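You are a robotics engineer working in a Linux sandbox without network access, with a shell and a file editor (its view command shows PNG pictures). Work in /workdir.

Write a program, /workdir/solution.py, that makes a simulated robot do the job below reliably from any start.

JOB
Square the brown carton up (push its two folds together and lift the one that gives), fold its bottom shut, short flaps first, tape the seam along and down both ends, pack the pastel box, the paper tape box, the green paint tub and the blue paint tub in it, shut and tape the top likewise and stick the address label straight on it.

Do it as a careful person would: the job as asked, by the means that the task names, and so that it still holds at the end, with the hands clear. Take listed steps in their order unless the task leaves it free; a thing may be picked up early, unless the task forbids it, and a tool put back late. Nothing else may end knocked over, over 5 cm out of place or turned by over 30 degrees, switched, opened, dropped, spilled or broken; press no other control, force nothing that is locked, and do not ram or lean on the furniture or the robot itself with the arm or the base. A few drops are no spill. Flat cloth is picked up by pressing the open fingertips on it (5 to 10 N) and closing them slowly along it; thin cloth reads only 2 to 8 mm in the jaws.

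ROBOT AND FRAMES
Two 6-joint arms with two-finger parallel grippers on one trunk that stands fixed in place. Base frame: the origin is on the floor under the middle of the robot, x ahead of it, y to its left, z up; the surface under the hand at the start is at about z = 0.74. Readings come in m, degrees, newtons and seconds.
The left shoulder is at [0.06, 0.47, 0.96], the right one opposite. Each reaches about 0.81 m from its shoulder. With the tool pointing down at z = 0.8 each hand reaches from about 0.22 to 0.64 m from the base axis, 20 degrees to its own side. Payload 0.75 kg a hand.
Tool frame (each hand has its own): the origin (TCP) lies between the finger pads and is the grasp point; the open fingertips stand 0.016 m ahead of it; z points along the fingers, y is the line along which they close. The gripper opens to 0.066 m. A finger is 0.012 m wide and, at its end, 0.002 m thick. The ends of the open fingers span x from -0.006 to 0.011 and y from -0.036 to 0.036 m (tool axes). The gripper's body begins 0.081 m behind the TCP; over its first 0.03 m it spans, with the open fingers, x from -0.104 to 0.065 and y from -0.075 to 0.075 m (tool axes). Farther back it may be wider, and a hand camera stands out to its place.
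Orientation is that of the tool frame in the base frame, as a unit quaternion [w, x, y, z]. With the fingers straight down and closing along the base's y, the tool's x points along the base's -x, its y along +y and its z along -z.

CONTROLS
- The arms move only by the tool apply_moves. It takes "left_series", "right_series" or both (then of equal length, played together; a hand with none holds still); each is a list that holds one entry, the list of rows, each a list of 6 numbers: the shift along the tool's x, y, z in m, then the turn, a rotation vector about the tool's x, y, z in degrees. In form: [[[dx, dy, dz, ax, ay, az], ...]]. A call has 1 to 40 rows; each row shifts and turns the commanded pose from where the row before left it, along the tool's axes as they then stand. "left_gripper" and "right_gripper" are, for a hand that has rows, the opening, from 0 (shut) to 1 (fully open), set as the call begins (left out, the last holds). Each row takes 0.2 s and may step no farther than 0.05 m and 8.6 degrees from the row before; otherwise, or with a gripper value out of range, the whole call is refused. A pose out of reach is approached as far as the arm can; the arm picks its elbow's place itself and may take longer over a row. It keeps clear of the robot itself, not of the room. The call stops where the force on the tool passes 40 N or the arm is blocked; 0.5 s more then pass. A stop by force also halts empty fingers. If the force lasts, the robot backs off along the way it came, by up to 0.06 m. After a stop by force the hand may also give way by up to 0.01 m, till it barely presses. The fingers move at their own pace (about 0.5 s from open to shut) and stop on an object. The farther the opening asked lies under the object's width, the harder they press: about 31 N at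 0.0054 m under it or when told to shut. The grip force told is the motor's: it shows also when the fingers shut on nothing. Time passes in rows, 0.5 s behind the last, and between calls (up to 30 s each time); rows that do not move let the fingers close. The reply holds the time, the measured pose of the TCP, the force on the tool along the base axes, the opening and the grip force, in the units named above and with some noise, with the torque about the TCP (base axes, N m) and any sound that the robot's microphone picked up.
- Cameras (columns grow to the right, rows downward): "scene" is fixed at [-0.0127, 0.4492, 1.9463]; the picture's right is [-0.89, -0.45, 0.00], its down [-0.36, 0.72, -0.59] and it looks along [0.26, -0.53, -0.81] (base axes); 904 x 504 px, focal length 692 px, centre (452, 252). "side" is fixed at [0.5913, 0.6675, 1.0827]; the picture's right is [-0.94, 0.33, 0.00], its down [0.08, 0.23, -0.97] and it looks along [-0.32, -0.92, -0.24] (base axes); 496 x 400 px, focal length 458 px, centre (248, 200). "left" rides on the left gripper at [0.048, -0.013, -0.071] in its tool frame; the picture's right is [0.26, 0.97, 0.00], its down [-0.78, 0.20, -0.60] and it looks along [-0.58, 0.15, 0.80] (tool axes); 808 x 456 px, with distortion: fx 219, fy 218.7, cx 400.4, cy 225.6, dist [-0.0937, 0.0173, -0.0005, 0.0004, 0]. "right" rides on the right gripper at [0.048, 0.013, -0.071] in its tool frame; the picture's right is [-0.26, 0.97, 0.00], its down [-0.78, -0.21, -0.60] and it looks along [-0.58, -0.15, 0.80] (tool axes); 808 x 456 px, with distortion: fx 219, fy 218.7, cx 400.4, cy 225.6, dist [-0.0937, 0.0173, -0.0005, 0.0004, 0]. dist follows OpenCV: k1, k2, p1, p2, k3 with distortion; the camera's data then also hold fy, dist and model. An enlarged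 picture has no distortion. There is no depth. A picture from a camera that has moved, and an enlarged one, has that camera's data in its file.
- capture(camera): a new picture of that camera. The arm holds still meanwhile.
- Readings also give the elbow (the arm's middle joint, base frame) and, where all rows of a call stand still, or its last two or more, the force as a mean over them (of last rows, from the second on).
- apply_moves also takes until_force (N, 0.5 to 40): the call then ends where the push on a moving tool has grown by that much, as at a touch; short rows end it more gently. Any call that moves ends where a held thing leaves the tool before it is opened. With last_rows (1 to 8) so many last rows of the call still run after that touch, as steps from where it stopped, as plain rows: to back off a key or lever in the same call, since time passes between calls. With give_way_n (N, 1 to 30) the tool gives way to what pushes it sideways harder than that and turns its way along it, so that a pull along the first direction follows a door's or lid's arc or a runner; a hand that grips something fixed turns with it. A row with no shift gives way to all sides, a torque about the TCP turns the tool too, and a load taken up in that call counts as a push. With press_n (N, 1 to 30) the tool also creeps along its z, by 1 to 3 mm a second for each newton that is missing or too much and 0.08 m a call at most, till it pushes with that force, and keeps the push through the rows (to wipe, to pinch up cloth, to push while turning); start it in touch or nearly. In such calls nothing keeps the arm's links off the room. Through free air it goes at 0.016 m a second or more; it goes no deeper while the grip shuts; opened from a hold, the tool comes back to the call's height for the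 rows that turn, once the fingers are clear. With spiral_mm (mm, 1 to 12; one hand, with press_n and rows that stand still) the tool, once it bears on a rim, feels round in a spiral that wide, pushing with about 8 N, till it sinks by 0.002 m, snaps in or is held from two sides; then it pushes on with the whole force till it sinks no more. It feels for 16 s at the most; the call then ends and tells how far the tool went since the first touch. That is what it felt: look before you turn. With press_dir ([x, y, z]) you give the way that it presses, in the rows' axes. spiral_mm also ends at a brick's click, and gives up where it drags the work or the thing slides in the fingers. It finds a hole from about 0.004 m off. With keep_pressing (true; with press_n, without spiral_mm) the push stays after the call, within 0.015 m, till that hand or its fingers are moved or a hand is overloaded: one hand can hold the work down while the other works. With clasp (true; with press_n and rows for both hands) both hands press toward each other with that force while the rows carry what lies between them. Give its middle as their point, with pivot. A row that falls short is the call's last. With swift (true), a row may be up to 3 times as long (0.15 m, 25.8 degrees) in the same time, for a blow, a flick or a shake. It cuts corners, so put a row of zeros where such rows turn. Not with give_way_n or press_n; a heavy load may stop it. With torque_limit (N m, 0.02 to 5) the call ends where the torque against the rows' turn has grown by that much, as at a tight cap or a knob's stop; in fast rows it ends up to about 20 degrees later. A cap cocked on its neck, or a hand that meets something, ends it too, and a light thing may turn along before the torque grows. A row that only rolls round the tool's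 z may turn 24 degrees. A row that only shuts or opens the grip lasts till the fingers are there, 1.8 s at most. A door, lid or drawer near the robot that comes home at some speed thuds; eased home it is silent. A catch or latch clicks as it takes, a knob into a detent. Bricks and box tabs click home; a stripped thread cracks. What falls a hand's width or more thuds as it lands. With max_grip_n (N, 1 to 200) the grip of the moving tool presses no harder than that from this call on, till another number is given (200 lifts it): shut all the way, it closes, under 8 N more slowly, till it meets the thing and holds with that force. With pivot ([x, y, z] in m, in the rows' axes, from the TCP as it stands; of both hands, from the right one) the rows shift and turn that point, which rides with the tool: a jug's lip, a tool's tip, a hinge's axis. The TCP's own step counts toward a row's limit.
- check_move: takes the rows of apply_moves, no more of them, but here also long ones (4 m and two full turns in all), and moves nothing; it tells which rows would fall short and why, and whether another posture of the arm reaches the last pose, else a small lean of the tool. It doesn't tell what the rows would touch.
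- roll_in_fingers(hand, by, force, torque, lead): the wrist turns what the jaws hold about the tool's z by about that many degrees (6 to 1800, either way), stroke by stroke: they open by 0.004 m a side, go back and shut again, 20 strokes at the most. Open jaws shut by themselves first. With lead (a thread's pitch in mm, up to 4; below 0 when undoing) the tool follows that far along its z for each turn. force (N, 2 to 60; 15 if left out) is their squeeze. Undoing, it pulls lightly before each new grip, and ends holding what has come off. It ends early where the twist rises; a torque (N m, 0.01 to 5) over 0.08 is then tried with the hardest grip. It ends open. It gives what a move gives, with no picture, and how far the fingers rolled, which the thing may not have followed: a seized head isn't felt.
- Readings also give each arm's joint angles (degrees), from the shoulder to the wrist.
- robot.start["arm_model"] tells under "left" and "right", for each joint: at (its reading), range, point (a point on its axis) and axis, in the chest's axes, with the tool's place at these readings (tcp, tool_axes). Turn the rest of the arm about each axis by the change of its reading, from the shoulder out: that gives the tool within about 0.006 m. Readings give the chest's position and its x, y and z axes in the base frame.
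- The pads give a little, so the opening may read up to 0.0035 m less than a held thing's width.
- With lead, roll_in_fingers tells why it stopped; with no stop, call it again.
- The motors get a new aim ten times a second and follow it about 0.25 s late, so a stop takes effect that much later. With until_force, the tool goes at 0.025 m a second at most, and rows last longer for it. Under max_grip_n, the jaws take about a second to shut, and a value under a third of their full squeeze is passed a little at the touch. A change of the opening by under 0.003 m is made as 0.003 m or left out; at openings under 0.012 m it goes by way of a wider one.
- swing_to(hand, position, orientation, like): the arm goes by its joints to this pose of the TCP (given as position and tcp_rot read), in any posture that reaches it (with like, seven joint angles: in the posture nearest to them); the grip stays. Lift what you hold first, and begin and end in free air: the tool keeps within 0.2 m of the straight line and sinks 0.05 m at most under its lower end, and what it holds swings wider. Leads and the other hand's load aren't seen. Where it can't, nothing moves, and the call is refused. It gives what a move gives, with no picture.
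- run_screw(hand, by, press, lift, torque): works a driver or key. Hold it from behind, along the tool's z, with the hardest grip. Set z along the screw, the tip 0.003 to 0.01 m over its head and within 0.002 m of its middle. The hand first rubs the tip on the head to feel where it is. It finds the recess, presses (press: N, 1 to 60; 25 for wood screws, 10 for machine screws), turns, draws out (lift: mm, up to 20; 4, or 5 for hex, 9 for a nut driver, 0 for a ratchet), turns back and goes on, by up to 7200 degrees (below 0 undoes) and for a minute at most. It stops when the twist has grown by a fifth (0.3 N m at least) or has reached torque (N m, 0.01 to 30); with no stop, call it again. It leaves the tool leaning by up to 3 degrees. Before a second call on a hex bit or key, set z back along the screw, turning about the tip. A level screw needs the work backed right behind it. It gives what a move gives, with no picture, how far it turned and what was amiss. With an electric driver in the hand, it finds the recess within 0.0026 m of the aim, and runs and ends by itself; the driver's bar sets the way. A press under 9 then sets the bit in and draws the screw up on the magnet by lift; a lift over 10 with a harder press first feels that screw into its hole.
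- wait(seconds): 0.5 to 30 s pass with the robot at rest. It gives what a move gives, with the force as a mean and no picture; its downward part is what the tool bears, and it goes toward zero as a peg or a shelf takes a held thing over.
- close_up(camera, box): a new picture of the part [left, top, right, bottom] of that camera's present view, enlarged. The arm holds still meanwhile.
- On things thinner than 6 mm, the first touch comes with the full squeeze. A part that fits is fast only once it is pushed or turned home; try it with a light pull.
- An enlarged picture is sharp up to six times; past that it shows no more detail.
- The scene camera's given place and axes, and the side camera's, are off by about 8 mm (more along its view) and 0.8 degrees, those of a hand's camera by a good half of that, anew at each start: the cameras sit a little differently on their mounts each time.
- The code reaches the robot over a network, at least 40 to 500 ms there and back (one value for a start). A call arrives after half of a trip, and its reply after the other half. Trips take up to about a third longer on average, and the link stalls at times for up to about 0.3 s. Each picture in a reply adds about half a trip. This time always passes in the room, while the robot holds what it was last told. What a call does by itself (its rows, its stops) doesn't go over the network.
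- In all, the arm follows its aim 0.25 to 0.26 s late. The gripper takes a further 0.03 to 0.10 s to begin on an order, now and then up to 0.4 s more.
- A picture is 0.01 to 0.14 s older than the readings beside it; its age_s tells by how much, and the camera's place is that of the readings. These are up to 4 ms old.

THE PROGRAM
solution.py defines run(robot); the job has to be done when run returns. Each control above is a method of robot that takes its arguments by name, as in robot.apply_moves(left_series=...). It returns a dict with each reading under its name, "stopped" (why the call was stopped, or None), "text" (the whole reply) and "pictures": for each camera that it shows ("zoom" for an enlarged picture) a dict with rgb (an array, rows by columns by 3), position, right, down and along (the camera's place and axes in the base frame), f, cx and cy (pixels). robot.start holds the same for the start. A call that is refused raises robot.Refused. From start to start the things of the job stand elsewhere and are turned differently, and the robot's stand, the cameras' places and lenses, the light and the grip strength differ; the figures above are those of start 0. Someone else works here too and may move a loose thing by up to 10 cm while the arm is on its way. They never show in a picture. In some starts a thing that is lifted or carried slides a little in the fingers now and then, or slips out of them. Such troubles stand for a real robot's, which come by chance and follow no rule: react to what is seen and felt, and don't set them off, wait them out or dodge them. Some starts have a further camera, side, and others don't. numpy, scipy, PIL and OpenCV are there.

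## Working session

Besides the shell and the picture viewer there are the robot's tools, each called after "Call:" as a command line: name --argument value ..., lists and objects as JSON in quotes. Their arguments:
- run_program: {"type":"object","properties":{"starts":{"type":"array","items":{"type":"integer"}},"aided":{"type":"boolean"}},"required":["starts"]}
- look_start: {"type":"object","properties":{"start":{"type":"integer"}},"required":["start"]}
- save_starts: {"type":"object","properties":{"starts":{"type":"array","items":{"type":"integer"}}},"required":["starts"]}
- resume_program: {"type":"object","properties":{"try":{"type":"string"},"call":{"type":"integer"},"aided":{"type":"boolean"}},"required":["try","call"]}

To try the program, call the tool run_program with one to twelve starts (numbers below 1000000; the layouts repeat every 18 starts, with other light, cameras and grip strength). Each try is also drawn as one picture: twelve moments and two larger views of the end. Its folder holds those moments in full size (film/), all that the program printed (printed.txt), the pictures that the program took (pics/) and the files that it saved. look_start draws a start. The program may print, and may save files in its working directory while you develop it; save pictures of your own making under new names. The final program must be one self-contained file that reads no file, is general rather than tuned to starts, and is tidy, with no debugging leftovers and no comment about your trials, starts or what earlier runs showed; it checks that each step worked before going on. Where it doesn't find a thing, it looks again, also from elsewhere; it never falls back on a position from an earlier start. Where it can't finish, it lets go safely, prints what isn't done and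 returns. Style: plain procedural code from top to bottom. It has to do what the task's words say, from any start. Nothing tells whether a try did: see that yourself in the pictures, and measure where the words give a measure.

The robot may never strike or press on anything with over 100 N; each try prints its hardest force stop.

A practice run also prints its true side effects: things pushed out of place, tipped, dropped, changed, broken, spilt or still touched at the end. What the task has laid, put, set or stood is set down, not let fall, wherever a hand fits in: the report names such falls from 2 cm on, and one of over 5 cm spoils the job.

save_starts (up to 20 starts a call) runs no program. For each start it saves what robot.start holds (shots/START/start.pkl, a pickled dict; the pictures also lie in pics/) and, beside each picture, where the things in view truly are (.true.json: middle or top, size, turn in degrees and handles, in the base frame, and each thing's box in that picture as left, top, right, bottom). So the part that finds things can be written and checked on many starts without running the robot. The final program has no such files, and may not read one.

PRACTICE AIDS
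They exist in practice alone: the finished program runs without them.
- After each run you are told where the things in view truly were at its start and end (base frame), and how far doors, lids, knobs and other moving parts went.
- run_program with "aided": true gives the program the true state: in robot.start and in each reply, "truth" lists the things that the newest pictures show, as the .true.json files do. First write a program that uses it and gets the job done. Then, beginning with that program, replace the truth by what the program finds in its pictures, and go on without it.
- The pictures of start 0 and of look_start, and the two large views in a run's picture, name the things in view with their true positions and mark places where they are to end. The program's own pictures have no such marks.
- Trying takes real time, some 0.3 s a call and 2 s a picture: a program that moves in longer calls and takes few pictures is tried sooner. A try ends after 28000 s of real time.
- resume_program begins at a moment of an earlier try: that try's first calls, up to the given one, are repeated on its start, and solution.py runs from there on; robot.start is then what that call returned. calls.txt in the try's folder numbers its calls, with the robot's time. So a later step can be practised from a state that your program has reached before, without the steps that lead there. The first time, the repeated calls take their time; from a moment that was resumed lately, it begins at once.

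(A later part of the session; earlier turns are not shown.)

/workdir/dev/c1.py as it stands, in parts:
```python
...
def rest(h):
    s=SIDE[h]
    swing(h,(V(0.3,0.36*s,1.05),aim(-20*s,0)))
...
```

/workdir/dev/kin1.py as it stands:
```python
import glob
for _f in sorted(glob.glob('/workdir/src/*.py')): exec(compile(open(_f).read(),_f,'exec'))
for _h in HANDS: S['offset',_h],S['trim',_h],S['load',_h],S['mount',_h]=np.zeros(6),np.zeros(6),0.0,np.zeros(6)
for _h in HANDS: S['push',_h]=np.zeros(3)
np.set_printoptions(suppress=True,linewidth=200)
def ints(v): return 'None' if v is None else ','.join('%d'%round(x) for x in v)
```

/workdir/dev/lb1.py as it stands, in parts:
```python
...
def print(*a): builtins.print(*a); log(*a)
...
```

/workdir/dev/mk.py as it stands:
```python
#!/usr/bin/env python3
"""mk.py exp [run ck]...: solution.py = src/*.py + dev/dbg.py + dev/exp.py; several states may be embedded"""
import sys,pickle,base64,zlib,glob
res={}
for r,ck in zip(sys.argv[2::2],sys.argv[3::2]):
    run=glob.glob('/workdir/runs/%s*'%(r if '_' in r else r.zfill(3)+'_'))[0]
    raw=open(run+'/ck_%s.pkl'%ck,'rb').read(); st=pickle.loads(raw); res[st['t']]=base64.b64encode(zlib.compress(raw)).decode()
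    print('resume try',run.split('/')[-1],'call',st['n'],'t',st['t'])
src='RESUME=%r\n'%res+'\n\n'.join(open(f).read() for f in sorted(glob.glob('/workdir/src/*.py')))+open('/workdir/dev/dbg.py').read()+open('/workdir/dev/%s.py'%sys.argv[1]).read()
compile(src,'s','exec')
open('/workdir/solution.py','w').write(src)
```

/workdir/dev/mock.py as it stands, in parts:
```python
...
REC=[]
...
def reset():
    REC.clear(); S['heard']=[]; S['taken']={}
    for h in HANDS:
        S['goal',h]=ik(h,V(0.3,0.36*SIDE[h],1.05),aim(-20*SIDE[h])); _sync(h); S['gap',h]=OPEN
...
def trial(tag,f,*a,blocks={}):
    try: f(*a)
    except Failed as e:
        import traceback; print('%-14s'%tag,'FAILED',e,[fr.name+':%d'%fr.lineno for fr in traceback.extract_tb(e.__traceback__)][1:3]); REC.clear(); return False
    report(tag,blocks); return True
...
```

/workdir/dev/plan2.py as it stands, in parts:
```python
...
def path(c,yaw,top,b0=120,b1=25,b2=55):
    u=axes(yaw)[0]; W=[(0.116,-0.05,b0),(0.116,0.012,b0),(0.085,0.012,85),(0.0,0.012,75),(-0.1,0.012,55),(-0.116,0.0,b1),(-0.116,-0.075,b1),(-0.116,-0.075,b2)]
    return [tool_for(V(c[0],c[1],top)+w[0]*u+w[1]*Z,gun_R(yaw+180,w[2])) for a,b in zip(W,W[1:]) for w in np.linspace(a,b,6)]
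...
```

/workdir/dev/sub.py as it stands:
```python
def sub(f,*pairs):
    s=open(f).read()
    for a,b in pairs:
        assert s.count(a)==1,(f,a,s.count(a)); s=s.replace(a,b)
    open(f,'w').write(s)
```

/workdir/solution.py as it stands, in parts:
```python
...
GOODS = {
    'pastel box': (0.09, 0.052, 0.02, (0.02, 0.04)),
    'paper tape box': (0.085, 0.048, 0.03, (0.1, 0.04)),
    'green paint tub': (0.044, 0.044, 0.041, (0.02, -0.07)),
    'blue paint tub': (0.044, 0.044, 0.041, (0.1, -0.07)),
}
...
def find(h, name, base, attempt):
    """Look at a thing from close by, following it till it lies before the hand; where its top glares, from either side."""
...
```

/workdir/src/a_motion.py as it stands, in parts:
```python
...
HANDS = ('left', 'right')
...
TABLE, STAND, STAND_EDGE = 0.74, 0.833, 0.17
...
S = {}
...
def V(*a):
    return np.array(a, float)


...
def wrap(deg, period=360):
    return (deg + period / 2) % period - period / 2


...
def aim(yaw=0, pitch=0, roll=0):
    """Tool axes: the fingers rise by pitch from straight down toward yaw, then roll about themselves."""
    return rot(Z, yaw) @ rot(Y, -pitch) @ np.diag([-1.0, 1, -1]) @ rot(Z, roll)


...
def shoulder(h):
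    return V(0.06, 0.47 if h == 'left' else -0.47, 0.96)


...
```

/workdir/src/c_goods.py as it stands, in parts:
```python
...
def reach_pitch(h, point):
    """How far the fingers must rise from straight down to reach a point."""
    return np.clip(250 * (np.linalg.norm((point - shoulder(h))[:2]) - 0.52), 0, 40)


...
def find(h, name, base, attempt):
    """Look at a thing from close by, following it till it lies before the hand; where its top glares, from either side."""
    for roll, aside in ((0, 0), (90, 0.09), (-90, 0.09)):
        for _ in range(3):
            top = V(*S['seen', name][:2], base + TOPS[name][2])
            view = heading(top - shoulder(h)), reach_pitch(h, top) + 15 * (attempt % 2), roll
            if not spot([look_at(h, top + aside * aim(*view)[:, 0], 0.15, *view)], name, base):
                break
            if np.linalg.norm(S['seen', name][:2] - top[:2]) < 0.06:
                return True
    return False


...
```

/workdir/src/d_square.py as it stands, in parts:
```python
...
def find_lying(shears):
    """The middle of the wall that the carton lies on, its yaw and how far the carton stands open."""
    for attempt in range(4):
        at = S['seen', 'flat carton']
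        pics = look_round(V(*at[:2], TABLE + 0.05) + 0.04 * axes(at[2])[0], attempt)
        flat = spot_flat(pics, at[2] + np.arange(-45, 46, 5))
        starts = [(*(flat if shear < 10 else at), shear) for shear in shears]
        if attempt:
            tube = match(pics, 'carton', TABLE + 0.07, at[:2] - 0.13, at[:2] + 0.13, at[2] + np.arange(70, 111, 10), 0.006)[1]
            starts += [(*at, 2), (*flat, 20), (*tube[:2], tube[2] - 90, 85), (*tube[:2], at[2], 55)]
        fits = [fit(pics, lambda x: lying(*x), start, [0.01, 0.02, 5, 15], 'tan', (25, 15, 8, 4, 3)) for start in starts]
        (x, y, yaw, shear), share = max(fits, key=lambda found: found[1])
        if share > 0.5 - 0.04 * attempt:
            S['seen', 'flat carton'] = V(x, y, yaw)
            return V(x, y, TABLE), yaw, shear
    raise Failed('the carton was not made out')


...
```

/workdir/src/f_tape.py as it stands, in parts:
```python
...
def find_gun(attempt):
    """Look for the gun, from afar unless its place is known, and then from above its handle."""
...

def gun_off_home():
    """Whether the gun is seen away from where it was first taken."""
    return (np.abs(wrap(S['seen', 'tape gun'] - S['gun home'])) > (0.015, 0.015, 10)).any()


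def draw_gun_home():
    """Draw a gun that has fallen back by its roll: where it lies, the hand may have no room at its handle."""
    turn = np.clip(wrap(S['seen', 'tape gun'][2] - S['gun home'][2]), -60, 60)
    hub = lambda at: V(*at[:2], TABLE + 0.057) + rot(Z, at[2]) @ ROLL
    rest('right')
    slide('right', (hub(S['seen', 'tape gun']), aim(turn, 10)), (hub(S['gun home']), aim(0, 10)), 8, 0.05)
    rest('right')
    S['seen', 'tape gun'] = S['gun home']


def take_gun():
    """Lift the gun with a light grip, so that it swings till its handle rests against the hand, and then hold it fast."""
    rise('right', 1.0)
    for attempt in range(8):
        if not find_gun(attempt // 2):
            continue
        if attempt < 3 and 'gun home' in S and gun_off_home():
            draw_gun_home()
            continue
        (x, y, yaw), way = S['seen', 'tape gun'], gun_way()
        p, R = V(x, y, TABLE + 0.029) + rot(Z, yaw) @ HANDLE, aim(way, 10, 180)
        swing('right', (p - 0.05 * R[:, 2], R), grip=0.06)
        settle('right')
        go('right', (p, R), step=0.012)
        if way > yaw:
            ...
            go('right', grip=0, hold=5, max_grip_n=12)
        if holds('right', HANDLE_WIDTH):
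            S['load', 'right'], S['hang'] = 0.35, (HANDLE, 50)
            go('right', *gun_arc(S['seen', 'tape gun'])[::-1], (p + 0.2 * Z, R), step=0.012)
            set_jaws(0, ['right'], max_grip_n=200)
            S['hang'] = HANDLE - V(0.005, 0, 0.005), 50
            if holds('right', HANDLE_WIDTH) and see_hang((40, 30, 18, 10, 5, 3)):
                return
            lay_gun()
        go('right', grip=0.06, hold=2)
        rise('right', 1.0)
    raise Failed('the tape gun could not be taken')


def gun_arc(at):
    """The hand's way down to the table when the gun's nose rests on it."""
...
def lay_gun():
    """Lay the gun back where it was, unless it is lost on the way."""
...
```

View /workdir/pics/a.png

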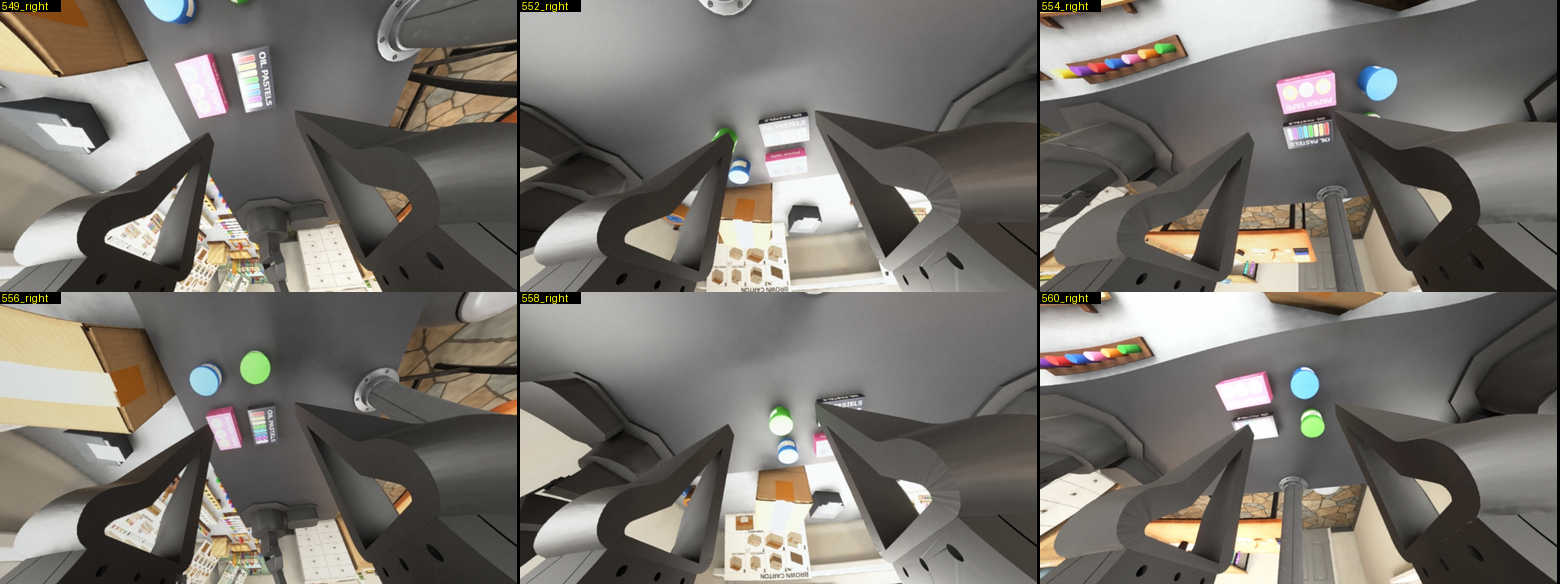

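```bash
cd /workdir && python3 - <<'E'
import sys; sys.path.insert(0,'dev')
from sub import sub
sub('src/f_tape.py',
('''def gun_off_home():
    """Whether the gun is seen away from where it was first taken."""
    return (np.abs(wrap(S['seen', 'tape gun'] - S['gun home'])) > (0.015, 0.015, 10)).any()


''',''),
('''    """Draw a gun that has fallen back by its roll: where it lies, the hand may have no room at its handle."""''',
 '''    """Draw a gun that has fallen toward the wall back by its roll, to give the hand room at its handle."""'''),
("aim(0, 10)), 8, 0.05)","aim(0, 10)), 12, 0.05)"),
("if attempt < 3 and 'gun home' in S and gun_off_home():","if attempt < 3 and 'gun home' in S and S['seen', 'tape gun'][1] < S['gun home'][1] - 0.03:"),
('''    lay_gun()
    for attempt in range(5):
        if find_gun(attempt // 2):
            if not gun_off_home():
                return
            draw_gun_home()
    raise''','''    for attempt in range(4):
        if attempt:
            take_gun()
        lay_gun()
        if any(find_gun(k) for k in range(3)) and (np.abs(wrap(S['seen', 'tape gun'] - S['gun home'])) < (0.02, 0.02, 12)).all():
            return
    raise'''))
E
grep -n pole dev/mock.py; cat > dev/t31.py <<'E'
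exec(open('/workdir/dev/mock.py').read())
def lab(*a):pass
mark=log=lab
def spot(*a,**k): return False
for name in GOODS:
  for att in (0,1):
    reset(); S['seen',name]=V(*GOODS[name][3],90); rest('left','right'); REC.clear(); trial(name,find,'right',name,STAND,att,blocks={})
bad=0
for x in np.arange(0.2,0.66,0.05):
  for y in np.arange(-0.35,0.31,0.05):
    for att in (0,1):
        reset(); S['seen','pastel box']=V(x,y,0); h=min(HANDS, key=lambda h: np.linalg.norm(V(x,y) - shoulder(h)[:2]))
        try: rest(h); find(h,'pastel box',TABLE,att); rest(h)
        except Failed as e: print(round(x,2),round(y,2),att,e)
E
python3 dev/t31.py
```

```text
47:        if np.hypot(A[:,0]+0.2,A[:,1]+0.02).min()<0.2: s+=' pole %d'%(np.hypot(A[:,0]+0.2,A[:,1]+0.02).min()*1000)
pastel box     r str 573 lim q5 29 q5 82 jump 11 z 985 pole 140
pastel box     r str 488 lim q5 40 q5 65 jump 7 z 971 pole 142
paper tape box r str 577 lim q5 27 q5 83 jump 12 z 995
paper tape box r str 493 lim q5 40 q5 67 jump 7 z 981
green paint tub r str 489 lim q5 38 q5 83 jump 7 z 1006 pole 143
green paint tub r str 410 lim q5 40 q5 64 jump 8 z 992
blue paint tub r str 489 lim q5 39 q5 83 jump 7 z 1007
blue paint tub r str 410 lim q5 40 q5 64 jump 7 z 992
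0.5 -0.0 1 the right arm cannot reach [ 0.361 -0.017  0.864]
0.55 -0.05 1 the right arm cannot reach [ 0.468 -0.121  0.864]
0.55 -0.0 1 the left arm cannot reach [0.462 0.085 0.847]
0.55 0.05 1 the left arm cannot reach [0.468 0.121 0.864]
0.6 -0.1 1 the right arm cannot reach [ 0.507 -0.164  0.859]
0.6 -0.05 1 the right arm cannot reach [ 0.503 -0.125  0.846]
0.6 -0.0 1 the left arm cannot reach [0.507 0.081 0.846]
0.6 0.05 1 the left arm cannot reach [0.503 0.125 0.846]
0.6 0.1 1 the left arm cannot reach [0.507 0.164 0.859]
0.65 -0.2 1 the right arm cannot reach [ 0.55  -0.246  0.862]
0.65 -0.15 1 the right arm cannot reach [ 0.545 -0.207  0.851]
0.65 -0.1 1 the right arm cannot reach [ 0.546 -0.165  0.846]
0.65 -0.05 1 the right arm cannot reach [ 0.55  -0.121  0.846]
0.65 -0.0 1 the right arm cannot reach [ 0.554 -0.077  0.846]
0.65 0.05 1 the left arm cannot reach [0.55  0.121 0.846]
0.65 0.1 1 the left arm cannot reach [0.546 0.165 0.846]
0.65 0.15 1 the left arm cannot reach [0.545 0.207 0.851]
0.65 0.2 1 the left arm cannot reach [0.55  0.246 0.862]
```

```bash
cd /workdir && python3 - <<'E'
import sys; sys.path.insert(0,'dev')
from sub import sub
sub('src/c_goods.py',("reach_pitch(h, top) + 15 * (attempt % 2), roll","min(reach_pitch(h, top) + 15 * (attempt % 2), 40), roll"))
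E
python3 dev/t31.py | tail -n +9; grep -n "lay_gun\|find_gun" dev/full.py | cut -c1-120; python3 dev/mk.py full
```

```text
9:for _n in('grasp','find','lower_in','find_gun'): loud(_n,lambda r:not r)
18:after('lay_gun',lambda r:tell_of('gun'))
```

Call:
run_program --starts '[124,118,127,129,134,137,138,143,139,144,146,149]' --aided true

```text
start 124: the program ran to its end; ended at 1892 s after 715 calls; force stops 0; side effects: none; picture: runs/101_start124/film.png
truly, at the start (base frame, m): brown carton middle [0.381, -0.217, 0.742], turned -75.0 degrees; pastel box middle [0.415, 0.026, 0.75], turned 39.0 degrees; brown carton inside top [0.338, -0.229, 0.813], turned -75.0 degrees; paper tape box middle [0.288, 0.038, 0.755], turned 42.0 degrees; green paint tub middle [0.214, -0.095, 0.76], turned 97.0 degrees; blue paint tub middle [0.41, 0.217, 0.76], turned 170.0 degrees; address label middle [0.515, 0.079, 0.815], turned -84.0 degrees; brown carton back top flap middle [0.501, -0.33, 0.751], turned to 0.0 degrees (shut 90.0, open 0.0); brown carton back wall middle [0.418, -0.352, 0.751], turned to 178.0 degrees (shut 90.0, open 0.0); brown carton back bottom flap middle [0.334, -0.375, 0.751], turned to 0.0 degrees (shut 90.0, open 0.0); brown carton front top flap middle [0.464, -0.195, 0.742], turned to 0.0 degrees (shut 90.0, open 0.0); leaflet middle [0.691, -0.251, 0.873], turned -86.0 degrees; brown carton left top flap middle [0.452, -0.167, 0.748], turned to 0.0 degrees (shut 90.0, open 0.0); label feeder middle [0.553, 0.084, 0.777], turned -84.0 degrees; brown carton left wall middle [0.373, -0.188, 0.748], turned to 2.0 degrees (shut 90.0, open 0.0); brown carton front bottom flap middle [0.298, -0.24, 0.742], turned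 to 0.0 degrees (shut 90.0, open 0.0)
truly, at the end (base frame, m): brown carton middle [0.311, -0.192, 0.792], turned 151.0 degrees; pastel box middle [0.401, -0.143, 0.757], turned 65.0 degrees; brown carton inside top [0.345, -0.129, 0.748], turned 151.0 degrees; paper tape box middle [0.347, -0.111, 0.759], turned 60.0 degrees; green paint tub middle [0.357, -0.091, 0.794], turned 135.0 degrees; blue paint tub middle [0.335, -0.132, 0.794], turned 87.0 degrees; address label middle [0.361, -0.103, 0.845], turned -118.0 degrees; brown carton front top flap middle [0.328, -0.161, 0.843], turned to 90.2 degrees (shut 90.0, open 0.0); pink brush pen cap middle [0.217, 0.37, 0.768], turned -90.0 degrees; orange brush pen cap middle [0.217, 0.33, 0.768], turned -90.0 degrees; pen deck middle [0.307, 0.41, 0.756], turned -90.0 degrees; green brush pen cap middle [0.217, 0.29, 0.768], turned -90.0 degrees; brown carton left top flap middle [0.4, -0.161, 0.838], turned to 91.8 degrees (shut 90.0, open 0.0); pillar knob middle [0.422, 0.36, 0.765], turned -90.0 degrees; deck rest middle [0.307, 0.41, 0.746], turned -90.0 degrees; pillar knob middle [0.422, 0.3, 0.765], turned -90.0 degrees
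truly, parts that move: brown carton back top flap turns from 90 (shut) to 0 (open) degrees: 0 at the start, -81 to 90.5 on the way, 90.5 at the end; brown carton back wall turns from 90 (shut) to 0 (open) degrees: 178 at the start, 47.5 to 178 on the way, 92.8 at the end; brown carton back bottom flap turns from 90 (shut) to 0 (open) degrees: 0 at the start, 0 to 90.4 on the way, 90 at the end; brown carton front top flap turns from 90 (shut) to 0 (open) degrees: 0 at the start, -79.9 to 90.4 on the way, 90.2 at the end; brown carton left top flap turns from 90 (shut) to 0 (open) degrees: 0 at the start, 0 to 159.9 on the way, 91.8 at the end; brown carton left wall turns from 90 (shut) to 0 (open) degrees: 2 at the start, 2 to 132.5 on the way, 87.2 at the end; brown carton front bottom flap turns from 90 (shut) to 0 (open) degrees: 0 at the start, -0.4 to 90.6 on the way, 90 at the end; brown carton left bottom flap turns from 90 (shut) to 0 (open) degrees: 0 at the start, 0 to 167.5 on the way, 89.7 at the end

start 118: the program ran to its end; ended at 1583 s after 662 calls; force stops 0; side effects: none; picture: runs/101_start118/film.png
truly, at the start (base frame, m): brown carton middle [0.438, -0.145, 0.742], turned -101.0 degrees; pastel box middle [0.456, 0.055, 0.75], turned 62.0 degrees; brown carton inside top [0.394, -0.136, 0.813], turned -101.0 degrees; paper tape box middle [0.381, 0.2, 0.755], turned -26.0 degrees; green paint tub middle [0.259, 0.043, 0.76], turned 146.0 degrees; blue paint tub middle [0.269, 0.198, 0.76], turned -92.0 degrees; address label middle [0.574, 0.093, 0.815], turned -66.0 degrees; brown carton left bottom flap middle [0.363, -0.099, 0.748], turned to 0.0 degrees (shut 90.0, open 0.0); brown carton front bottom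 flap middle [0.353, -0.128, 0.742], turned to 0.0 degrees (shut 90.0, open 0.0); brown carton back bottom flap middle [0.326, -0.266, 0.751], turned to 0.0 degrees (shut 90.0, open 0.0); brown carton left wall middle [0.444, -0.115, 0.748], turned to 2.0 degrees (shut 90.0, open 0.0); brown carton right bottom flap middle [0.324, -0.296, 0.744], turned to -0.0 degrees (shut 90.0, open 0.0); brown carton back wall middle [0.411, -0.282, 0.751], turned to 178.0 degrees (shut 90.0, open 0.0); green brush pen cap middle [0.267, 0.29, 0.768], turned -90.0 degrees; brown carton left top flap middle [0.525, -0.131, 0.748], turned to 0.0 degrees (shut 90.0, open 0.0); brown carton front top flap middle [0.523, -0.161, 0.742], turned to 0.0 degrees (shut 90.0, open 0.0)
truly, at the end (base frame, m): brown carton middle [0.313, -0.194, 0.792], turned 151.0 degrees; pastel box middle [0.408, -0.141, 0.757], turned 60.0 degrees; brown carton inside top [0.348, -0.131, 0.748], turned 151.0 degrees; paper tape box middle [0.354, -0.113, 0.759], turned -119.0 degrees; green paint tub middle [0.365, -0.09, 0.794], turned 92.0 degrees; blue paint tub middle [0.342, -0.133, 0.794], turned -158.0 degrees; address label middle [0.358, -0.098, 0.845], turned -120.0 degrees; pink brush pen cap middle [0.267, 0.37, 0.768], turned -90.0 degrees; orange brush pen cap middle [0.267, 0.33, 0.768], turned -90.0 degrees; blue brush pen cap middle [0.267, 0.41, 0.768], turned -90.0 degrees; brown carton front top flap middle [0.33, -0.163, 0.843], turned to 90.3 degrees (shut 90.0, open 0.0); green brush pen cap middle [0.267, 0.29, 0.768], turned -90.0 degrees; pen deck middle [0.357, 0.41, 0.756], turned -90.0 degrees; brown carton left top flap middle [0.402, -0.163, 0.833], turned to 99.5 degrees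 (shut 90.0, open 0.0); cap board middle [0.267, 0.41, 0.751], turned -90.0 degrees; deck rest middle [0.357, 0.41, 0.746], turned -90.0 degrees
truly, parts that move: brown carton left bottom flap turns from 90 (shut) to 0 (open) degrees: 0 at the start, 0 to 163.2 on the way, 89.7 at the end; brown carton front bottom flap turns from 90 (shut) to 0 (open) degrees: 0 at the start, -0.5 to 90.5 on the way, 90 at the end; brown carton back bottom flap turns from 90 (shut) to 0 (open) degrees: 0 at the start, 0 to 90.6 on the way, 90 at the end; brown carton left wall turns from 90 (shut) to 0 (open) degrees: 2 at the start, 2 to 133.3 on the way, 87.2 at the end; brown carton right bottom flap turns from 90 (shut) to 0 (open) degrees: -0 at the start, -0 to 171.3 on the way, 96.3 at the end; brown carton back wall turns from 90 (shut) to 0 (open) degrees: 178 at the start, 46.7 to 178 on the way, 92.8 at the end; brown carton left top flap turns from 90 (shut) to 0 (open) degrees: 0 at the start, 0 to 163.7 on the way, 99.5 at the end; brown carton front top flap turns from 90 (shut) to 0 (open) degrees: 0 at the start, -79.6 to 90.6 on the way, 90.3 at the end

start 127: the program ran to its end; ended at 1005 s after 393 calls; force stops 1, the hardest at 42 N; side effects: kit paint green is still touched; kit paint blue is still touched; kit pastels is still touched; kit tapes is still touched; picture: runs/101_start127/film.png
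truly, at the start (base frame, m): brown carton middle [0.293, -0.127, 0.742], turned -77.0 degrees; pastel box middle [0.24, 0.058, 0.75], turned -165.0 degrees; brown carton inside top [0.249, -0.137, 0.813], turned -77.0 degrees; paper tape box middle [0.33, 0.217, 0.755], turned 84.0 degrees; green paint tub middle [0.213, 0.155, 0.76], turned 11.0 degrees; blue paint tub middle [0.399, 0.085, 0.76], turned 95.0 degrees; address label middle [0.492, 0.073, 0.815], turned -83.0 degrees; brown carton back top flap middle [0.408, -0.244, 0.751], turned to 0.0 degrees (shut 90.0, open 0.0); brown carton right top flap middle [0.411, -0.274, 0.744], turned to -0.0 degrees (shut 90.0, open 0.0); brown carton back wall middle [0.324, -0.263, 0.751], turned to 178.0 degrees (shut 90.0, open 0.0); brown carton front top flap middle [0.377, -0.108, 0.742], turned to 0.0 degrees (shut 90.0, open 0.0); brown carton left top flap middle [0.366, -0.079, 0.748], turned to 0.0 degrees (shut 90.0, open 0.0); brown carton back bottom flap middle [0.24, -0.283, 0.751], turned to 0.0 degrees (shut 90.0, open 0.0); brown carton left wall middle [0.286, -0.098, 0.748], turned to 2.0 degrees (shut 90.0, open 0.0); label feeder middle [0.53, 0.078, 0.777], turned -83.0 degrees; brown carton front bottom flap middle [0.209, -0.146, 0.742], turned to 0.0 degrees (shut 90.0, open 0.0)
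truly, at the end (base frame, m): brown carton middle [0.29, -0.193, 0.861], turned -16.0 degrees; pastel box middle [0.021, 0.041, 0.843], turned -93.0 degrees; brown carton inside top [0.31, -0.124, 0.906], turned -16.0 degrees; paper tape box middle [0.106, 0.042, 0.848], turned 90.0 degrees; green paint tub middle [0.026, -0.066, 0.853], turned 1.0 degrees; blue paint tub middle [0.104, -0.07, 0.853], turned 62.0 degrees; address label middle [0.492, 0.073, 0.815], turned -83.0 degrees; brown carton front bottom flap middle [0.3, -0.159, 0.912], turned to 90.4 degrees (shut 90.0, open 0.0); brown carton right bottom flap middle [0.377, -0.142, 0.906], turned to 94.4 degrees (shut 90.0, open 0.0); green brush pen cap middle [0.217, 0.34, 0.768], turned -90.0 degrees; orange brush pen cap middle [0.217, 0.38, 0.768], turned -90.0 degrees; brown carton left bottom flap middle [0.248, -0.108, 0.903], turned to 98.3 degrees (shut 90.0, open 0.0); pink brush pen cap middle [0.217, 0.42, 0.768], turned -90.0 degrees; pillar knob middle [0.422, 0.35, 0.765], turned -90.0 degrees; brown carton right wall middle [0.411, -0.153, 0.861], turned to 87.3 degrees (shut 90.0, open 0.0); blue tape gun middle [0.23, -0.484, 0.767], turned 78.0 degrees
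truly, parts that move: brown carton back top flap turns from 90 (shut) to 0 (open) degrees: 0 at the start, 0 to 3.4 on the way, 1.3 at the end; brown carton right top flap turns from 90 (shut) to 0 (open) degrees: -0 at the start, -0 to -0 on the way, -0 at the end; brown carton back wall turns from 90 (shut) to 0 (open) degrees: 178 at the start, 48.3 to 178 on the way, 92.7 at the end; brown carton front top flap turns from 90 (shut) to 0 (open) degrees: 0 at the start, -1 to 0.8 on the way, 0.8 at the end; brown carton left top flap turns from 90 (shut) to 0 (open) degrees: 0 at the start, 0 to 0 on the way, 0 at the end; brown carton back bottom flap turns from 90 (shut) to 0 (open) degrees: 0 at the start, 0 to 90.5 on the way, 90.4 at the end; brown carton left wall turns from 90 (shut) to 0 (open) degrees: 2 at the start, 2 to 131.7 on the way, 87.3 at the end; brown carton front bottom flap turns from 90 (shut) to 0 (open) degrees: 0 at the start, -0.6 to 90.6 on the way, 90.4 at the end
Stopped, as the right arm is held up on its way to [ 0.212 -0.547  0.987]. Not done: tape the bottom; turn the carton over; open its top wide; pack the goods; fold the top shut; tape the top; stick the label on.

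start 129: the program ran to its end; ended at 1589 s after 660 calls; force stops 0; side effects: none; picture: runs/101_start129/film.png
truly, at the start (base frame, m): brown carton middle [0.339, -0.139, 0.742], turned -68.0 degrees; pastel box middle [0.381, 0.078, 0.75], turned -14.0 degrees; brown carton inside top [0.298, -0.156, 0.813], turned -68.0 degrees; paper tape box middle [0.41, 0.193, 0.755], turned -52.0 degrees; green paint tub middle [0.268, 0.078, 0.76], turned -71.0 degrees; blue paint tub middle [0.26, 0.147, 0.76], turned 3.0 degrees; address label middle [0.533, 0.21, 0.815], turned -113.0 degrees; brown carton back wall middle [0.392, -0.268, 0.751], turned to 178.0 degrees (shut 90.0, open 0.0); brown carton left wall middle [0.328, -0.111, 0.748], turned to 2.0 degrees (shut 90.0, open 0.0); brown carton back top flap middle [0.472, -0.235, 0.751], turned to 0.0 degrees (shut 90.0, open 0.0); label feeder middle [0.568, 0.195, 0.777], turned -113.0 degrees; brown carton front top flap middle [0.419, -0.106, 0.742], turned to 0.0 degrees (shut 90.0, open 0.0); brown carton left top flap middle [0.404, -0.08, 0.748], turned to 0.0 degrees (shut 90.0, open 0.0); brown carton back bottom flap middle [0.312, -0.301, 0.751], turned to 0.0 degrees (shut 90.0, open 0.0); brown carton front bottom flap middle [0.259, -0.171, 0.742], turned to 0.0 degrees (shut 90.0, open 0.0); brown carton left bottom flap middle [0.252, -0.142, 0.748], turned to 0.0 degrees (shut 90.0, open 0.0)
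truly, at the end (base frame, m): brown carton middle [0.315, -0.194, 0.792], turned 152.0 degrees; pastel box middle [0.408, -0.143, 0.757], turned -117.0 degrees; brown carton inside top [0.348, -0.131, 0.748], turned 152.0 degrees; paper tape box middle [0.351, -0.115, 0.758], turned -119.0 degrees; green paint tub middle [0.363, -0.092, 0.794], turned -127.0 degrees; blue paint tub middle [0.34, -0.135, 0.794], turned -56.0 degrees; address label middle [0.364, -0.104, 0.845], turned -117.0 degrees; green brush pen cap middle [0.267, 0.34, 0.768], turned -90.0 degrees; orange brush pen cap middle [0.267, 0.38, 0.768], turned -90.0 degrees; pink brush pen cap middle [0.267, 0.42, 0.768], turned -90.0 degrees; brown carton front top flap middle [0.331, -0.163, 0.843], turned to 90.3 degrees (shut 90.0, open 0.0); blue brush pen cap middle [0.267, 0.46, 0.768], turned -90.0 degrees; brown carton left top flap middle [0.404, -0.161, 0.835], turned to 96.8 degrees (shut 90.0, open 0.0); pen deck middle [0.357, 0.46, 0.756], turned -90.0 degrees; red brush pen cap middle [0.267, 0.5, 0.768], turned -90.0 degrees; cap board middle [0.267, 0.46, 0.751], turned -90.0 degrees
truly, parts that move: brown carton back wall turns from 90 (shut) to 0 (open) degrees: 178 at the start, 47.6 to 178 on the way, 92.8 at the end; brown carton left wall turns from 90 (shut) to 0 (open) degrees: 2 at the start, 2 to 132.4 on the way, 87.2 at the end; brown carton back top flap turns from 90 (shut) to 0 (open) degrees: 0 at the start, -79.9 to 90.6 on the way, 90.5 at the end; brown carton front top flap turns from 90 (shut) to 0 (open) degrees: 0 at the start, -80.3 to 90.5 on the way, 90.3 at the end; brown carton left top flap turns from 90 (shut) to 0 (open) degrees: 0 at the start,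 0 to 162.9 on the way, 96.8 at the end; brown carton back bottom flap turns from 90 (shut) to 0 (open) degrees: 0 at the start, 0 to 90.6 on the way, 90 at the end; brown carton front bottom flap turns from 90 (shut) to 0 (open) degrees: 0 at the start, -0.4 to 90.6 on the way, 90 at the end; brown carton left bottom flap turns from 90 (shut) to 0 (open) degrees: 0 at the start, 0 to 166.8 on the way, 89.7 at the end

start 134: the program ran to its end; ended at 1946 s after 688 calls; force stops 0; side effects: none; picture: runs/101_start134/film.png
truly, at the start (base frame, m): brown carton middle [0.277, -0.089, 0.742], turned -102.0 degrees; pastel box middle [0.359, 0.074, 0.75], turned -3.0 degrees; brown carton inside top [0.234, -0.08, 0.813], turned -102.0 degrees; paper tape box middle [0.348, 0.205, 0.755], turned -137.0 degrees; green paint tub middle [0.263, 0.09, 0.76], turned 59.0 degrees; blue paint tub middle [0.476, -0.002, 0.76], turned 94.0 degrees; address label middle [0.517, 0.156, 0.815], turned -127.0 degrees; brown carton front top flap middle [0.362, -0.107, 0.742], turned to 0.0 degrees (shut 90.0, open 0.0); brown carton left top flap middle [0.364, -0.076, 0.748], turned to 0.0 degrees (shut 90.0, open 0.0); brown carton back top flap middle [0.334, -0.244, 0.751], turned to 0.0 degrees (shut 90.0, open 0.0); brown carton left wall middle [0.283, -0.06, 0.748], turned to 2.0 degrees (shut 90.0, open 0.0); brown carton back wall middle [0.249, -0.226, 0.751], turned to 178.0 degrees (shut 90.0, open 0.0); label feeder middle [0.547, 0.134, 0.777], turned -127.0 degrees; pillar knob middle [0.422, 0.35, 0.765], turned -90.0 degrees; pillar middle [0.482, 0.35, 0.78], turned -90.0 degrees; leaflet middle [0.667, -0.186, 0.873],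 turned -88.0 degrees
truly, at the end (base frame, m): brown carton middle [0.304, -0.19, 0.792], turned 150.0 degrees; pastel box middle [0.399, -0.142, 0.757], turned -120.0 degrees; brown carton inside top [0.34, -0.127, 0.748], turned 150.0 degrees; paper tape box middle [0.346, -0.109, 0.759], turned 59.0 degrees; green paint tub middle [0.357, -0.089, 0.794], turned 1.0 degrees; blue paint tub middle [0.331, -0.132, 0.794], turned 22.0 degrees; address label middle [0.358, -0.1, 0.845], turned -121.0 degrees; brown carton front top flap middle [0.322, -0.159, 0.843], turned to 90.4 degrees (shut 90.0, open 0.0); orange brush pen cap middle [0.217, 0.38, 0.768], turned -90.0 degrees; green brush pen cap middle [0.217, 0.34, 0.768], turned -90.0 degrees; brown carton left top flap middle [0.395, -0.16, 0.832], turned to 101.3 degrees (shut 90.0, open 0.0); pillar knob middle [0.422, 0.35, 0.765], turned -90.0 degrees; pen deck middle [0.307, 0.46, 0.756], turned -90.0 degrees; pillar knob middle [0.422, 0.41, 0.765], turned -90.0 degrees; deck rest middle [0.307, 0.46, 0.746], turned -90.0 degrees; pillar middle [0.482, 0.35, 0.78], turned -90.0 degrees
truly, parts that move: brown carton front top flap turns from 90 (shut) to 0 (open) degrees: 0 at the start, -81.9 to 90.6 on the way, 90.4 at the end; brown carton left top flap turns from 90 (shut) to 0 (open) degrees: 0 at the start, 0 to 167.8 on the way, 101.3 at the end; brown carton back top flap turns from 90 (shut) to 0 (open) degrees: 0 at the start, -80.5 to 90.7 on the way, 90.6 at the end; brown carton left wall turns from 90 (shut) to 0 (open) degrees: 2 at the start, 2 to 133 on the way, 87.2 at the end; brown carton back wall turns from 90 (shut) to 0 (open) degrees: 178 at the start, 47 to 178 on the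 way, 92.8 at the end; brown carton right top flap turns from 90 (shut) to 0 (open) degrees: -0 at the start, -0 to 166.2 on the way, 101.2 at the end; brown carton right wall turns from 90 (shut) to 0 (open) degrees: 2 at the start, 2 to 133 on the way, 87.2 at the end; brown carton back bottom flap turns from 90 (shut) to 0 (open) degrees: 0 at the start, 0 to 90.7 on the way, 90 at the end

start 137: the program ran to its end; ended at 797 s after 322 calls; force stops 0; side effects: kit paint green is still touched; kit paint blue is still touched; kit pastels is still touched; kit tapes is still touched; picture: runs/101_start137/film.png
truly, at the start (base frame, m): brown carton middle [0.453, -0.225, 0.742], turned -94.0 degrees; pastel box middle [0.289, -0.065, 0.75], turned 9.0 degrees; brown carton inside top [0.409, -0.222, 0.813], turned -94.0 degrees; paper tape box middle [0.395, 0.02, 0.755], turned 105.0 degrees; green paint tub middle [0.228, -0.177, 0.76], turned 74.0 degrees; blue paint tub middle [0.276, 0.027, 0.76], turned -175.0 degrees; address label middle [0.473, 0.043, 0.815], turned -87.0 degrees; brown carton back bottom flap middle [0.357, -0.358, 0.751], turned to 0.0 degrees (shut 90.0, open 0.0); brown carton right bottom flap middle [0.359, -0.389, 0.744], turned to -0.0 degrees (shut 90.0, open 0.0); brown carton back wall middle [0.443, -0.365, 0.751], turned to 178.0 degrees (shut 90.0, open 0.0); brown carton front bottom flap middle [0.367, -0.219, 0.742], turned to 0.0 degrees (shut 90.0, open 0.0); brown carton left bottom flap middle [0.373, -0.189, 0.748], turned to 0.0 degrees (shut 90.0, open 0.0); green brush pen cap middle [0.217, 0.19, 0.768], turned -90.0 degrees; brown carton back top flap middle [0.529, -0.371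, 0.751], turned to 0.0 degrees (shut 90.0, open 0.0); brown carton left wall middle [0.455, -0.195, 0.748], turned to 2.0 degrees (shut 90.0, open 0.0); orange brush pen cap middle [0.217, 0.23, 0.768], turned -90.0 degrees
truly, at the end (base frame, m): brown carton middle [0.29, -0.185, 0.861], turned -15.0 degrees; pastel box middle [0.013, 0.042, 0.843], turned 89.0 degrees; brown carton inside top [0.308, -0.115, 0.906], turned -15.0 degrees; paper tape box middle [0.094, 0.042, 0.848], turned 91.0 degrees; green paint tub middle [0.016, -0.069, 0.853], turned 165.0 degrees; blue paint tub middle [0.099, -0.075, 0.853], turned 158.0 degrees; address label middle [0.473, 0.043, 0.815], turned -87.0 degrees; brown carton front bottom flap middle [0.297, -0.157, 0.933], turned to 53.4 degrees (shut 90.0, open 0.0); brown carton right bottom flap middle [0.376, -0.131, 0.905], turned to 95.7 degrees (shut 90.0, open 0.0); brown carton left bottom flap middle [0.246, -0.101, 0.901], turned to 101.4 degrees (shut 90.0, open 0.0); pen deck middle [0.307, 0.31, 0.756], turned -90.0 degrees; brown carton right wall middle [0.41, -0.142, 0.861], turned to 87.2 degrees (shut 90.0, open 0.0); brown carton back bottom flap middle [0.325, -0.075, 0.933], turned to 53.3 degrees (shut 90.0, open 0.0); pink brush pen cap middle [0.217, 0.27, 0.768], turned -90.0 degrees; deck rest middle [0.307, 0.31, 0.746], turned -90.0 degrees; cap board middle [0.217, 0.31, 0.751], turned -90.0 degrees
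truly, parts that move: brown carton back bottom flap turns from 90 (shut) to 0 (open) degrees: 0 at the start, 0 to 90.5 on the way, 53.3 at the end; brown carton right bottom flap turns from 90 (shut) to 0 (open) degrees: -0 at the start, -0 to 163 on the way, 95.7 at the end; brown carton back wall turns from 90 (shut) to 0 (open) degrees: 178 at the start, 46.1 to 178 on the way, 92.8 at the end; brown carton front bottom flap turns from 90 (shut) to 0 (open) degrees: 0 at the start, -0.1 to 90.6 on the way, 53.4 at the end; brown carton left bottom flap turns from 90 (shut) to 0 (open) degrees: 0 at the start, 0 to 169.5 on the way, 101.4 at the end; brown carton back top flap turns from 90 (shut) to 0 (open) degrees: 0 at the start, 0 to 0.9 on the way, 0.9 at the end; brown carton left wall turns from 90 (shut) to 0 (open) degrees: 2 at the start, 2 to 133.9 on the way, 87.2 at the end; brown carton left top flap turns from 90 (shut) to 0 (open) degrees: 0 at the start, 0 to 0 on the way, -0 at the end
Stopped, as the right arm has no way to [ 0.537 -0.182  1.147]. Not done: tape the bottom; turn the carton over; open its top wide; pack the goods; fold the top shut; tape the top; stick the label on.

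start 138: the program ran to its end; ended at 1664 s after 666 calls; force stops 0; side effects: none; picture: runs/101_start138/film.png
truly, at the start (base frame, m): brown carton middle [0.365, -0.162, 0.742], turned -110.0 degrees; pastel box middle [0.366, 0.089, 0.75], turned -71.0 degrees; brown carton inside top [0.323, -0.146, 0.813], turned -110.0 degrees; paper tape box middle [0.226, 0.086, 0.755], turned 70.0 degrees; green paint tub middle [0.321, 0.185, 0.76], turned 151.0 degrees; blue paint tub middle [0.215, -0.038, 0.76], turned 165.0 degrees; address label middle [0.525, 0.083, 0.815], turned -97.0 degrees; brown carton left wall middle [0.376, -0.134, 0.748], turned to 2.0 degrees (shut 90.0, open 0.0); brown carton back wall middle [0.317, -0.293, 0.751], turned to 178.0 degrees (shut 90.0, open 0.0); brown carton left top flap middle [0.453, -0.162, 0.748], turned to 0.0 degrees (shut 90.0, open 0.0); brown carton front top flap middle [0.446, -0.192, 0.742], turned to 0.0 degrees (shut 90.0, open 0.0); brown carton left bottom flap middle [0.298, -0.105, 0.748], turned to 0.0 degrees (shut 90.0, open 0.0); brown carton back top flap middle [0.398, -0.323, 0.751], turned to 0.0 degrees (shut 90.0, open 0.0); brown carton front bottom flap middle [0.284, -0.132, 0.742], turned to 0.0 degrees (shut 90.0, open 0.0); brown carton back bottom flap middle [0.236, -0.263, 0.751], turned to 0.0 degrees (shut 90.0, open 0.0); label feeder middle [0.562, 0.079, 0.777], turned -97.0 degrees
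truly, at the end (base frame, m): brown carton middle [0.302, -0.193, 0.792], turned 152.0 degrees; pastel box middle [0.4, -0.138, 0.757], turned -115.0 degrees; brown carton inside top [0.336, -0.13, 0.748], turned 152.0 degrees; paper tape box middle [0.343, -0.106, 0.759], turned 62.0 degrees; green paint tub middle [0.353, -0.087, 0.794], turned 80.0 degrees; blue paint tub middle [0.332, -0.13, 0.794], turned -1.0 degrees; address label middle [0.347, -0.1, 0.845], turned -119.0 degrees; brown carton front top flap middle [0.319, -0.162, 0.843], turned to 90.3 degrees (shut 90.0, open 0.0); pen deck middle [0.307, 0.41, 0.756], turned -90.0 degrees; green brush pen cap middle [0.217, 0.29, 0.768], turned -90.0 degrees; brown carton left top flap middle [0.391, -0.161, 0.835], turned to 96.7 degrees (shut 90.0, open 0.0); deck rest middle [0.307, 0.41, 0.746], turned -90.0 degrees; pillar knob middle [0.422, 0.36, 0.765], turned -90.0 degrees; cap board middle [0.217, 0.41, 0.751], turned -90.0 degrees; pillar knob middle [0.422, 0.3, 0.765], turned -90.0 degrees; blue tape gun middle [0.375, -0.498, 0.769], turned 4.0 degrees
truly, parts that move: brown carton left wall turns from 90 (shut) to 0 (open) degrees: 2 at the start, 2 to 134 on the way, 87.2 at the end; brown carton back wall turns from 90 (shut) to 0 (open) degrees: 178 at the start, 46 to 178 on the way, 92.8 at the end; brown carton left top flap turns from 90 (shut) to 0 (open) degrees: 0 at the start, 0 to 167.1 on the way, 96.7 at the end; brown carton front top flap turns from 90 (shut) to 0 (open) degrees: 0 at the start, -81.5 to 90.5 on the way, 90.3 at the end; brown carton left bottom flap turns from 90 (shut) to 0 (open) degrees: 0 at the start, 0 to 163.6 on the way, 89.7 at the end; brown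 carton back top flap turns from 90 (shut) to 0 (open) degrees: 0 at the start, -80.5 to 90.6 on the way, 90.5 at the end; brown carton front bottom flap turns from 90 (shut) to 0 (open) degrees: 0 at the start, -0.1 to 90.6 on the way, 90 at the end; brown carton back bottom flap turns from 90 (shut) to 0 (open) degrees: 0 at the start, 0 to 90.6 on the way, 90 at the end

start 143: the program ran to its end; ended at 1703 s after 727 calls; force stops 2, the hardest at 40 N; side effects: none; picture: runs/101_start143/film.png
truly, at the start (base frame, m): brown carton middle [0.389, -0.182, 0.742], turned -88.0 degrees; pastel box middle [0.479, 0.019, 0.75], turned 54.0 degrees; brown carton inside top [0.345, -0.184, 0.813], turned -88.0 degrees; paper tape box middle [0.544, 0.142, 0.755], turned -137.0 degrees; green paint tub middle [0.301, 0.079, 0.76], turned 51.0 degrees; blue paint tub middle [0.328, -0.009, 0.76], turned -12.0 degrees; address label middle [0.572, 0.009, 0.815], turned -84.0 degrees; brown carton back top flap middle [0.481, -0.318, 0.751], turned to 0.0 degrees (shut 90.0, open 0.0); brown carton back wall middle [0.395, -0.322, 0.751], turned to 178.0 degrees (shut 90.0, open 0.0); brown carton front top flap middle [0.475, -0.178, 0.742], turned to 0.0 degrees (shut 90.0, open 0.0); brown carton back bottom flap middle [0.309, -0.325, 0.751], turned to 0.0 degrees (shut 90.0, open 0.0); brown carton left top flap middle [0.47, -0.148, 0.748], turned to 0.0 degrees (shut 90.0, open 0.0); brown carton left wall middle [0.388, -0.152, 0.748], turned to 2.0 degrees (shut 90.0, open 0.0); red brush pen middle [0.328, 0.673, 0.759], turned -90.0 degrees; purple brush pen middle [0.328, 0.637, 0.759], turned -90.0 degrees; pink brush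 pen middle [0.328, 0.709, 0.759], turned -90.0 degrees
truly, at the end (base frame, m): brown carton middle [0.306, -0.189, 0.792], turned 151.0 degrees; pastel box middle [0.402, -0.136, 0.757], turned 63.0 degrees; brown carton inside top [0.341, -0.126, 0.748], turned 151.0 degrees; paper tape box middle [0.347, -0.105, 0.759], turned 61.0 degrees; green paint tub middle [0.359, -0.085, 0.794], turned -10.0 degrees; blue paint tub middle [0.334, -0.128, 0.794], turned -71.0 degrees; address label middle [0.351, -0.092, 0.845], turned -120.0 degrees; blue brush pen cap middle [0.267, 0.36, 0.768], turned -90.0 degrees; red brush pen cap middle [0.267, 0.4, 0.768], turned -90.0 degrees; pink brush pen cap middle [0.267, 0.32, 0.768], turned -90.0 degrees; purple brush pen cap middle [0.267, 0.44, 0.768], turned -90.0 degrees; brown carton front top flap middle [0.323, -0.157, 0.843], turned to 90.4 degrees (shut 90.0, open 0.0); orange brush pen cap middle [0.267, 0.28, 0.768], turned -90.0 degrees; pen deck middle [0.357, 0.36, 0.756], turned -90.0 degrees; cap board middle [0.267, 0.36, 0.751], turned -90.0 degrees; green brush pen cap middle [0.267, 0.24, 0.768], turned -90.0 degrees
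truly, parts that move: brown carton back top flap turns from 90 (shut) to 0 (open) degrees: 0 at the start, -80 to 90.7 on the way, 90.7 at the end; brown carton back wall turns from 90 (shut) to 0 (open) degrees: 178 at the start, 47.2 to 178 on the way, 92.8 at the end; brown carton front top flap turns from 90 (shut) to 0 (open) degrees: 0 at the start, -81.4 to 90.6 on the way, 90.4 at the end; brown carton back bottom flap turns from 90 (shut) to 0 (open) degrees: 0 at the start, 0 to 90.4 on the way, 90 at the end; brown carton left top flap turns from 90 (shut) to 0 (open) degrees: 0 at the start, -0.2 to 169.4 on the way, 99.1 at the end; brown carton left wall turns from 90 (shut) to 0 (open) degrees: 2 at the start, 2 to 132.8 on the way, 87.2 at the end; brown carton front bottom flap turns from 90 (shut) to 0 (open) degrees: 0 at the start, -0.2 to 90.7 on the way, 90 at the end; brown carton left bottom flap turns from 90 (shut) to 0 (open) degrees: 0 at the start, 0 to 171.1 on the way, 89.7 at the end

start 139: the program ran to its end; ended at 1695 s after 683 calls; force stops 1, the hardest at 40 N; side effects: none; picture: runs/101_start139/film.png
truly, at the start (base frame, m): brown carton middle [0.323, -0.182, 0.742], turned -77.0 degrees; pastel box middle [0.363, 0.009, 0.75], turned 17.0 degrees; brown carton inside top [0.28, -0.192, 0.813], turned -77.0 degrees; paper tape box middle [0.458, 0.198, 0.755], turned 148.0 degrees; green paint tub middle [0.315, 0.113, 0.76], turned 87.0 degrees; blue paint tub middle [0.24, 0.151, 0.76], turned 20.0 degrees; address label middle [0.488, 0.072, 0.815], turned -109.0 degrees; label feeder middle [0.524, 0.06, 0.777], turned -109.0 degrees; green brush pen cap middle [0.217, 0.29,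 0.768], turned -90.0 degrees; pillar knob middle [0.422, 0.3, 0.765], turned -90.0 degrees; pillar middle [0.482, 0.3, 0.78], turned -90.0 degrees; orange brush pen cap middle [0.217, 0.33, 0.768], turned -90.0 degrees; brown carton left wall middle [0.316, -0.153, 0.748], turned to 2.0 degrees (shut 90.0, open 0.0); brown carton left bottom flap middle [0.236, -0.172, 0.748], turned to 0.0 degrees (shut 90.0, open 0.0); brown carton left top flap middle [0.396, -0.134, 0.748], turned to 0.0 degrees (shut 90.0, open 0.0); pillar knob middle [0.422, 0.36, 0.765], turned -90.0 degrees
truly, at the end (base frame, m): brown carton middle [0.306, -0.191, 0.792], turned 151.0 degrees; pastel box middle [0.395, -0.143, 0.757], turned 62.0 degrees; brown carton inside top [0.341, -0.129, 0.748], turned 151.0 degrees; paper tape box middle [0.344, -0.112, 0.759], turned 60.0 degrees; green paint tub middle [0.355, -0.092, 0.794], turned 21.0 degrees; blue paint tub middle [0.331, -0.134, 0.794], turned -54.0 degrees; address label middle [0.358, -0.103, 0.845], turned -121.0 degrees; brown carton front top flap middle [0.323, -0.16, 0.843], turned to 90.4 degrees (shut 90.0, open 0.0); pink brush pen cap middle [0.217, 0.37, 0.768], turned -90.0 degrees; orange brush pen cap middle [0.217, 0.33, 0.768], turned -90.0 degrees; pen deck middle [0.307, 0.41, 0.756], turned -90.0 degrees; green brush pen cap middle [0.217, 0.29, 0.768], turned -90.0 degrees; brown carton left top flap middle [0.396, -0.161, 0.833], turned to 100.0 degrees (shut 90.0, open 0.0); deck rest middle [0.307, 0.41, 0.746], turned -90.0 degrees; pillar knob middle [0.422, 0.36, 0.765], turned -90.0 degrees; pillar knob middle [0.422, 0.3, 0.765], turned -90.0 degrees
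truly, parts that move: brown carton left wall turns from 90 (shut) to 0 (open) degrees: 2 at the start, 2 to 131.3 on the way, 87.3 at the end; brown carton left bottom flap turns from 90 (shut) to 0 (open) degrees: 0 at the start, 0 to 171.9 on the way, 89.7 at the end; brown carton left top flap turns from 90 (shut) to 0 (open) degrees: 0 at the start, -0.2 to 164.6 on the way, 100 at the end; brown carton front bottom flap turns from 90 (shut) to 0 (open) degrees: 0 at the start, -0.4 to 90.5 on the way, 90 at the end; brown carton back bottom flap turns from 90 (shut) to 0 (open) degrees: 0 at the start, 0 to 90.6 on the way, 90 at the end; brown carton back top flap turns from 90 (shut) to 0 (open) degrees: 0 at the start, -80.9 to 90.6 on the way, 90.6 at the end; brown carton back wall turns from 90 (shut) to 0 (open) degrees: 178 at the start, 48.7 to 178 on the way, 92.7 at the end; brown carton front top flap turns from 90 (shut) to 0 (open) degrees: 0 at the start, -80.6 to 90.6 on the way, 90.4 at the end

start 144: the program ran to its end; ended at 1834 s after 732 calls; force stops 0; side effects: none; picture: runs/101_start144/film.png
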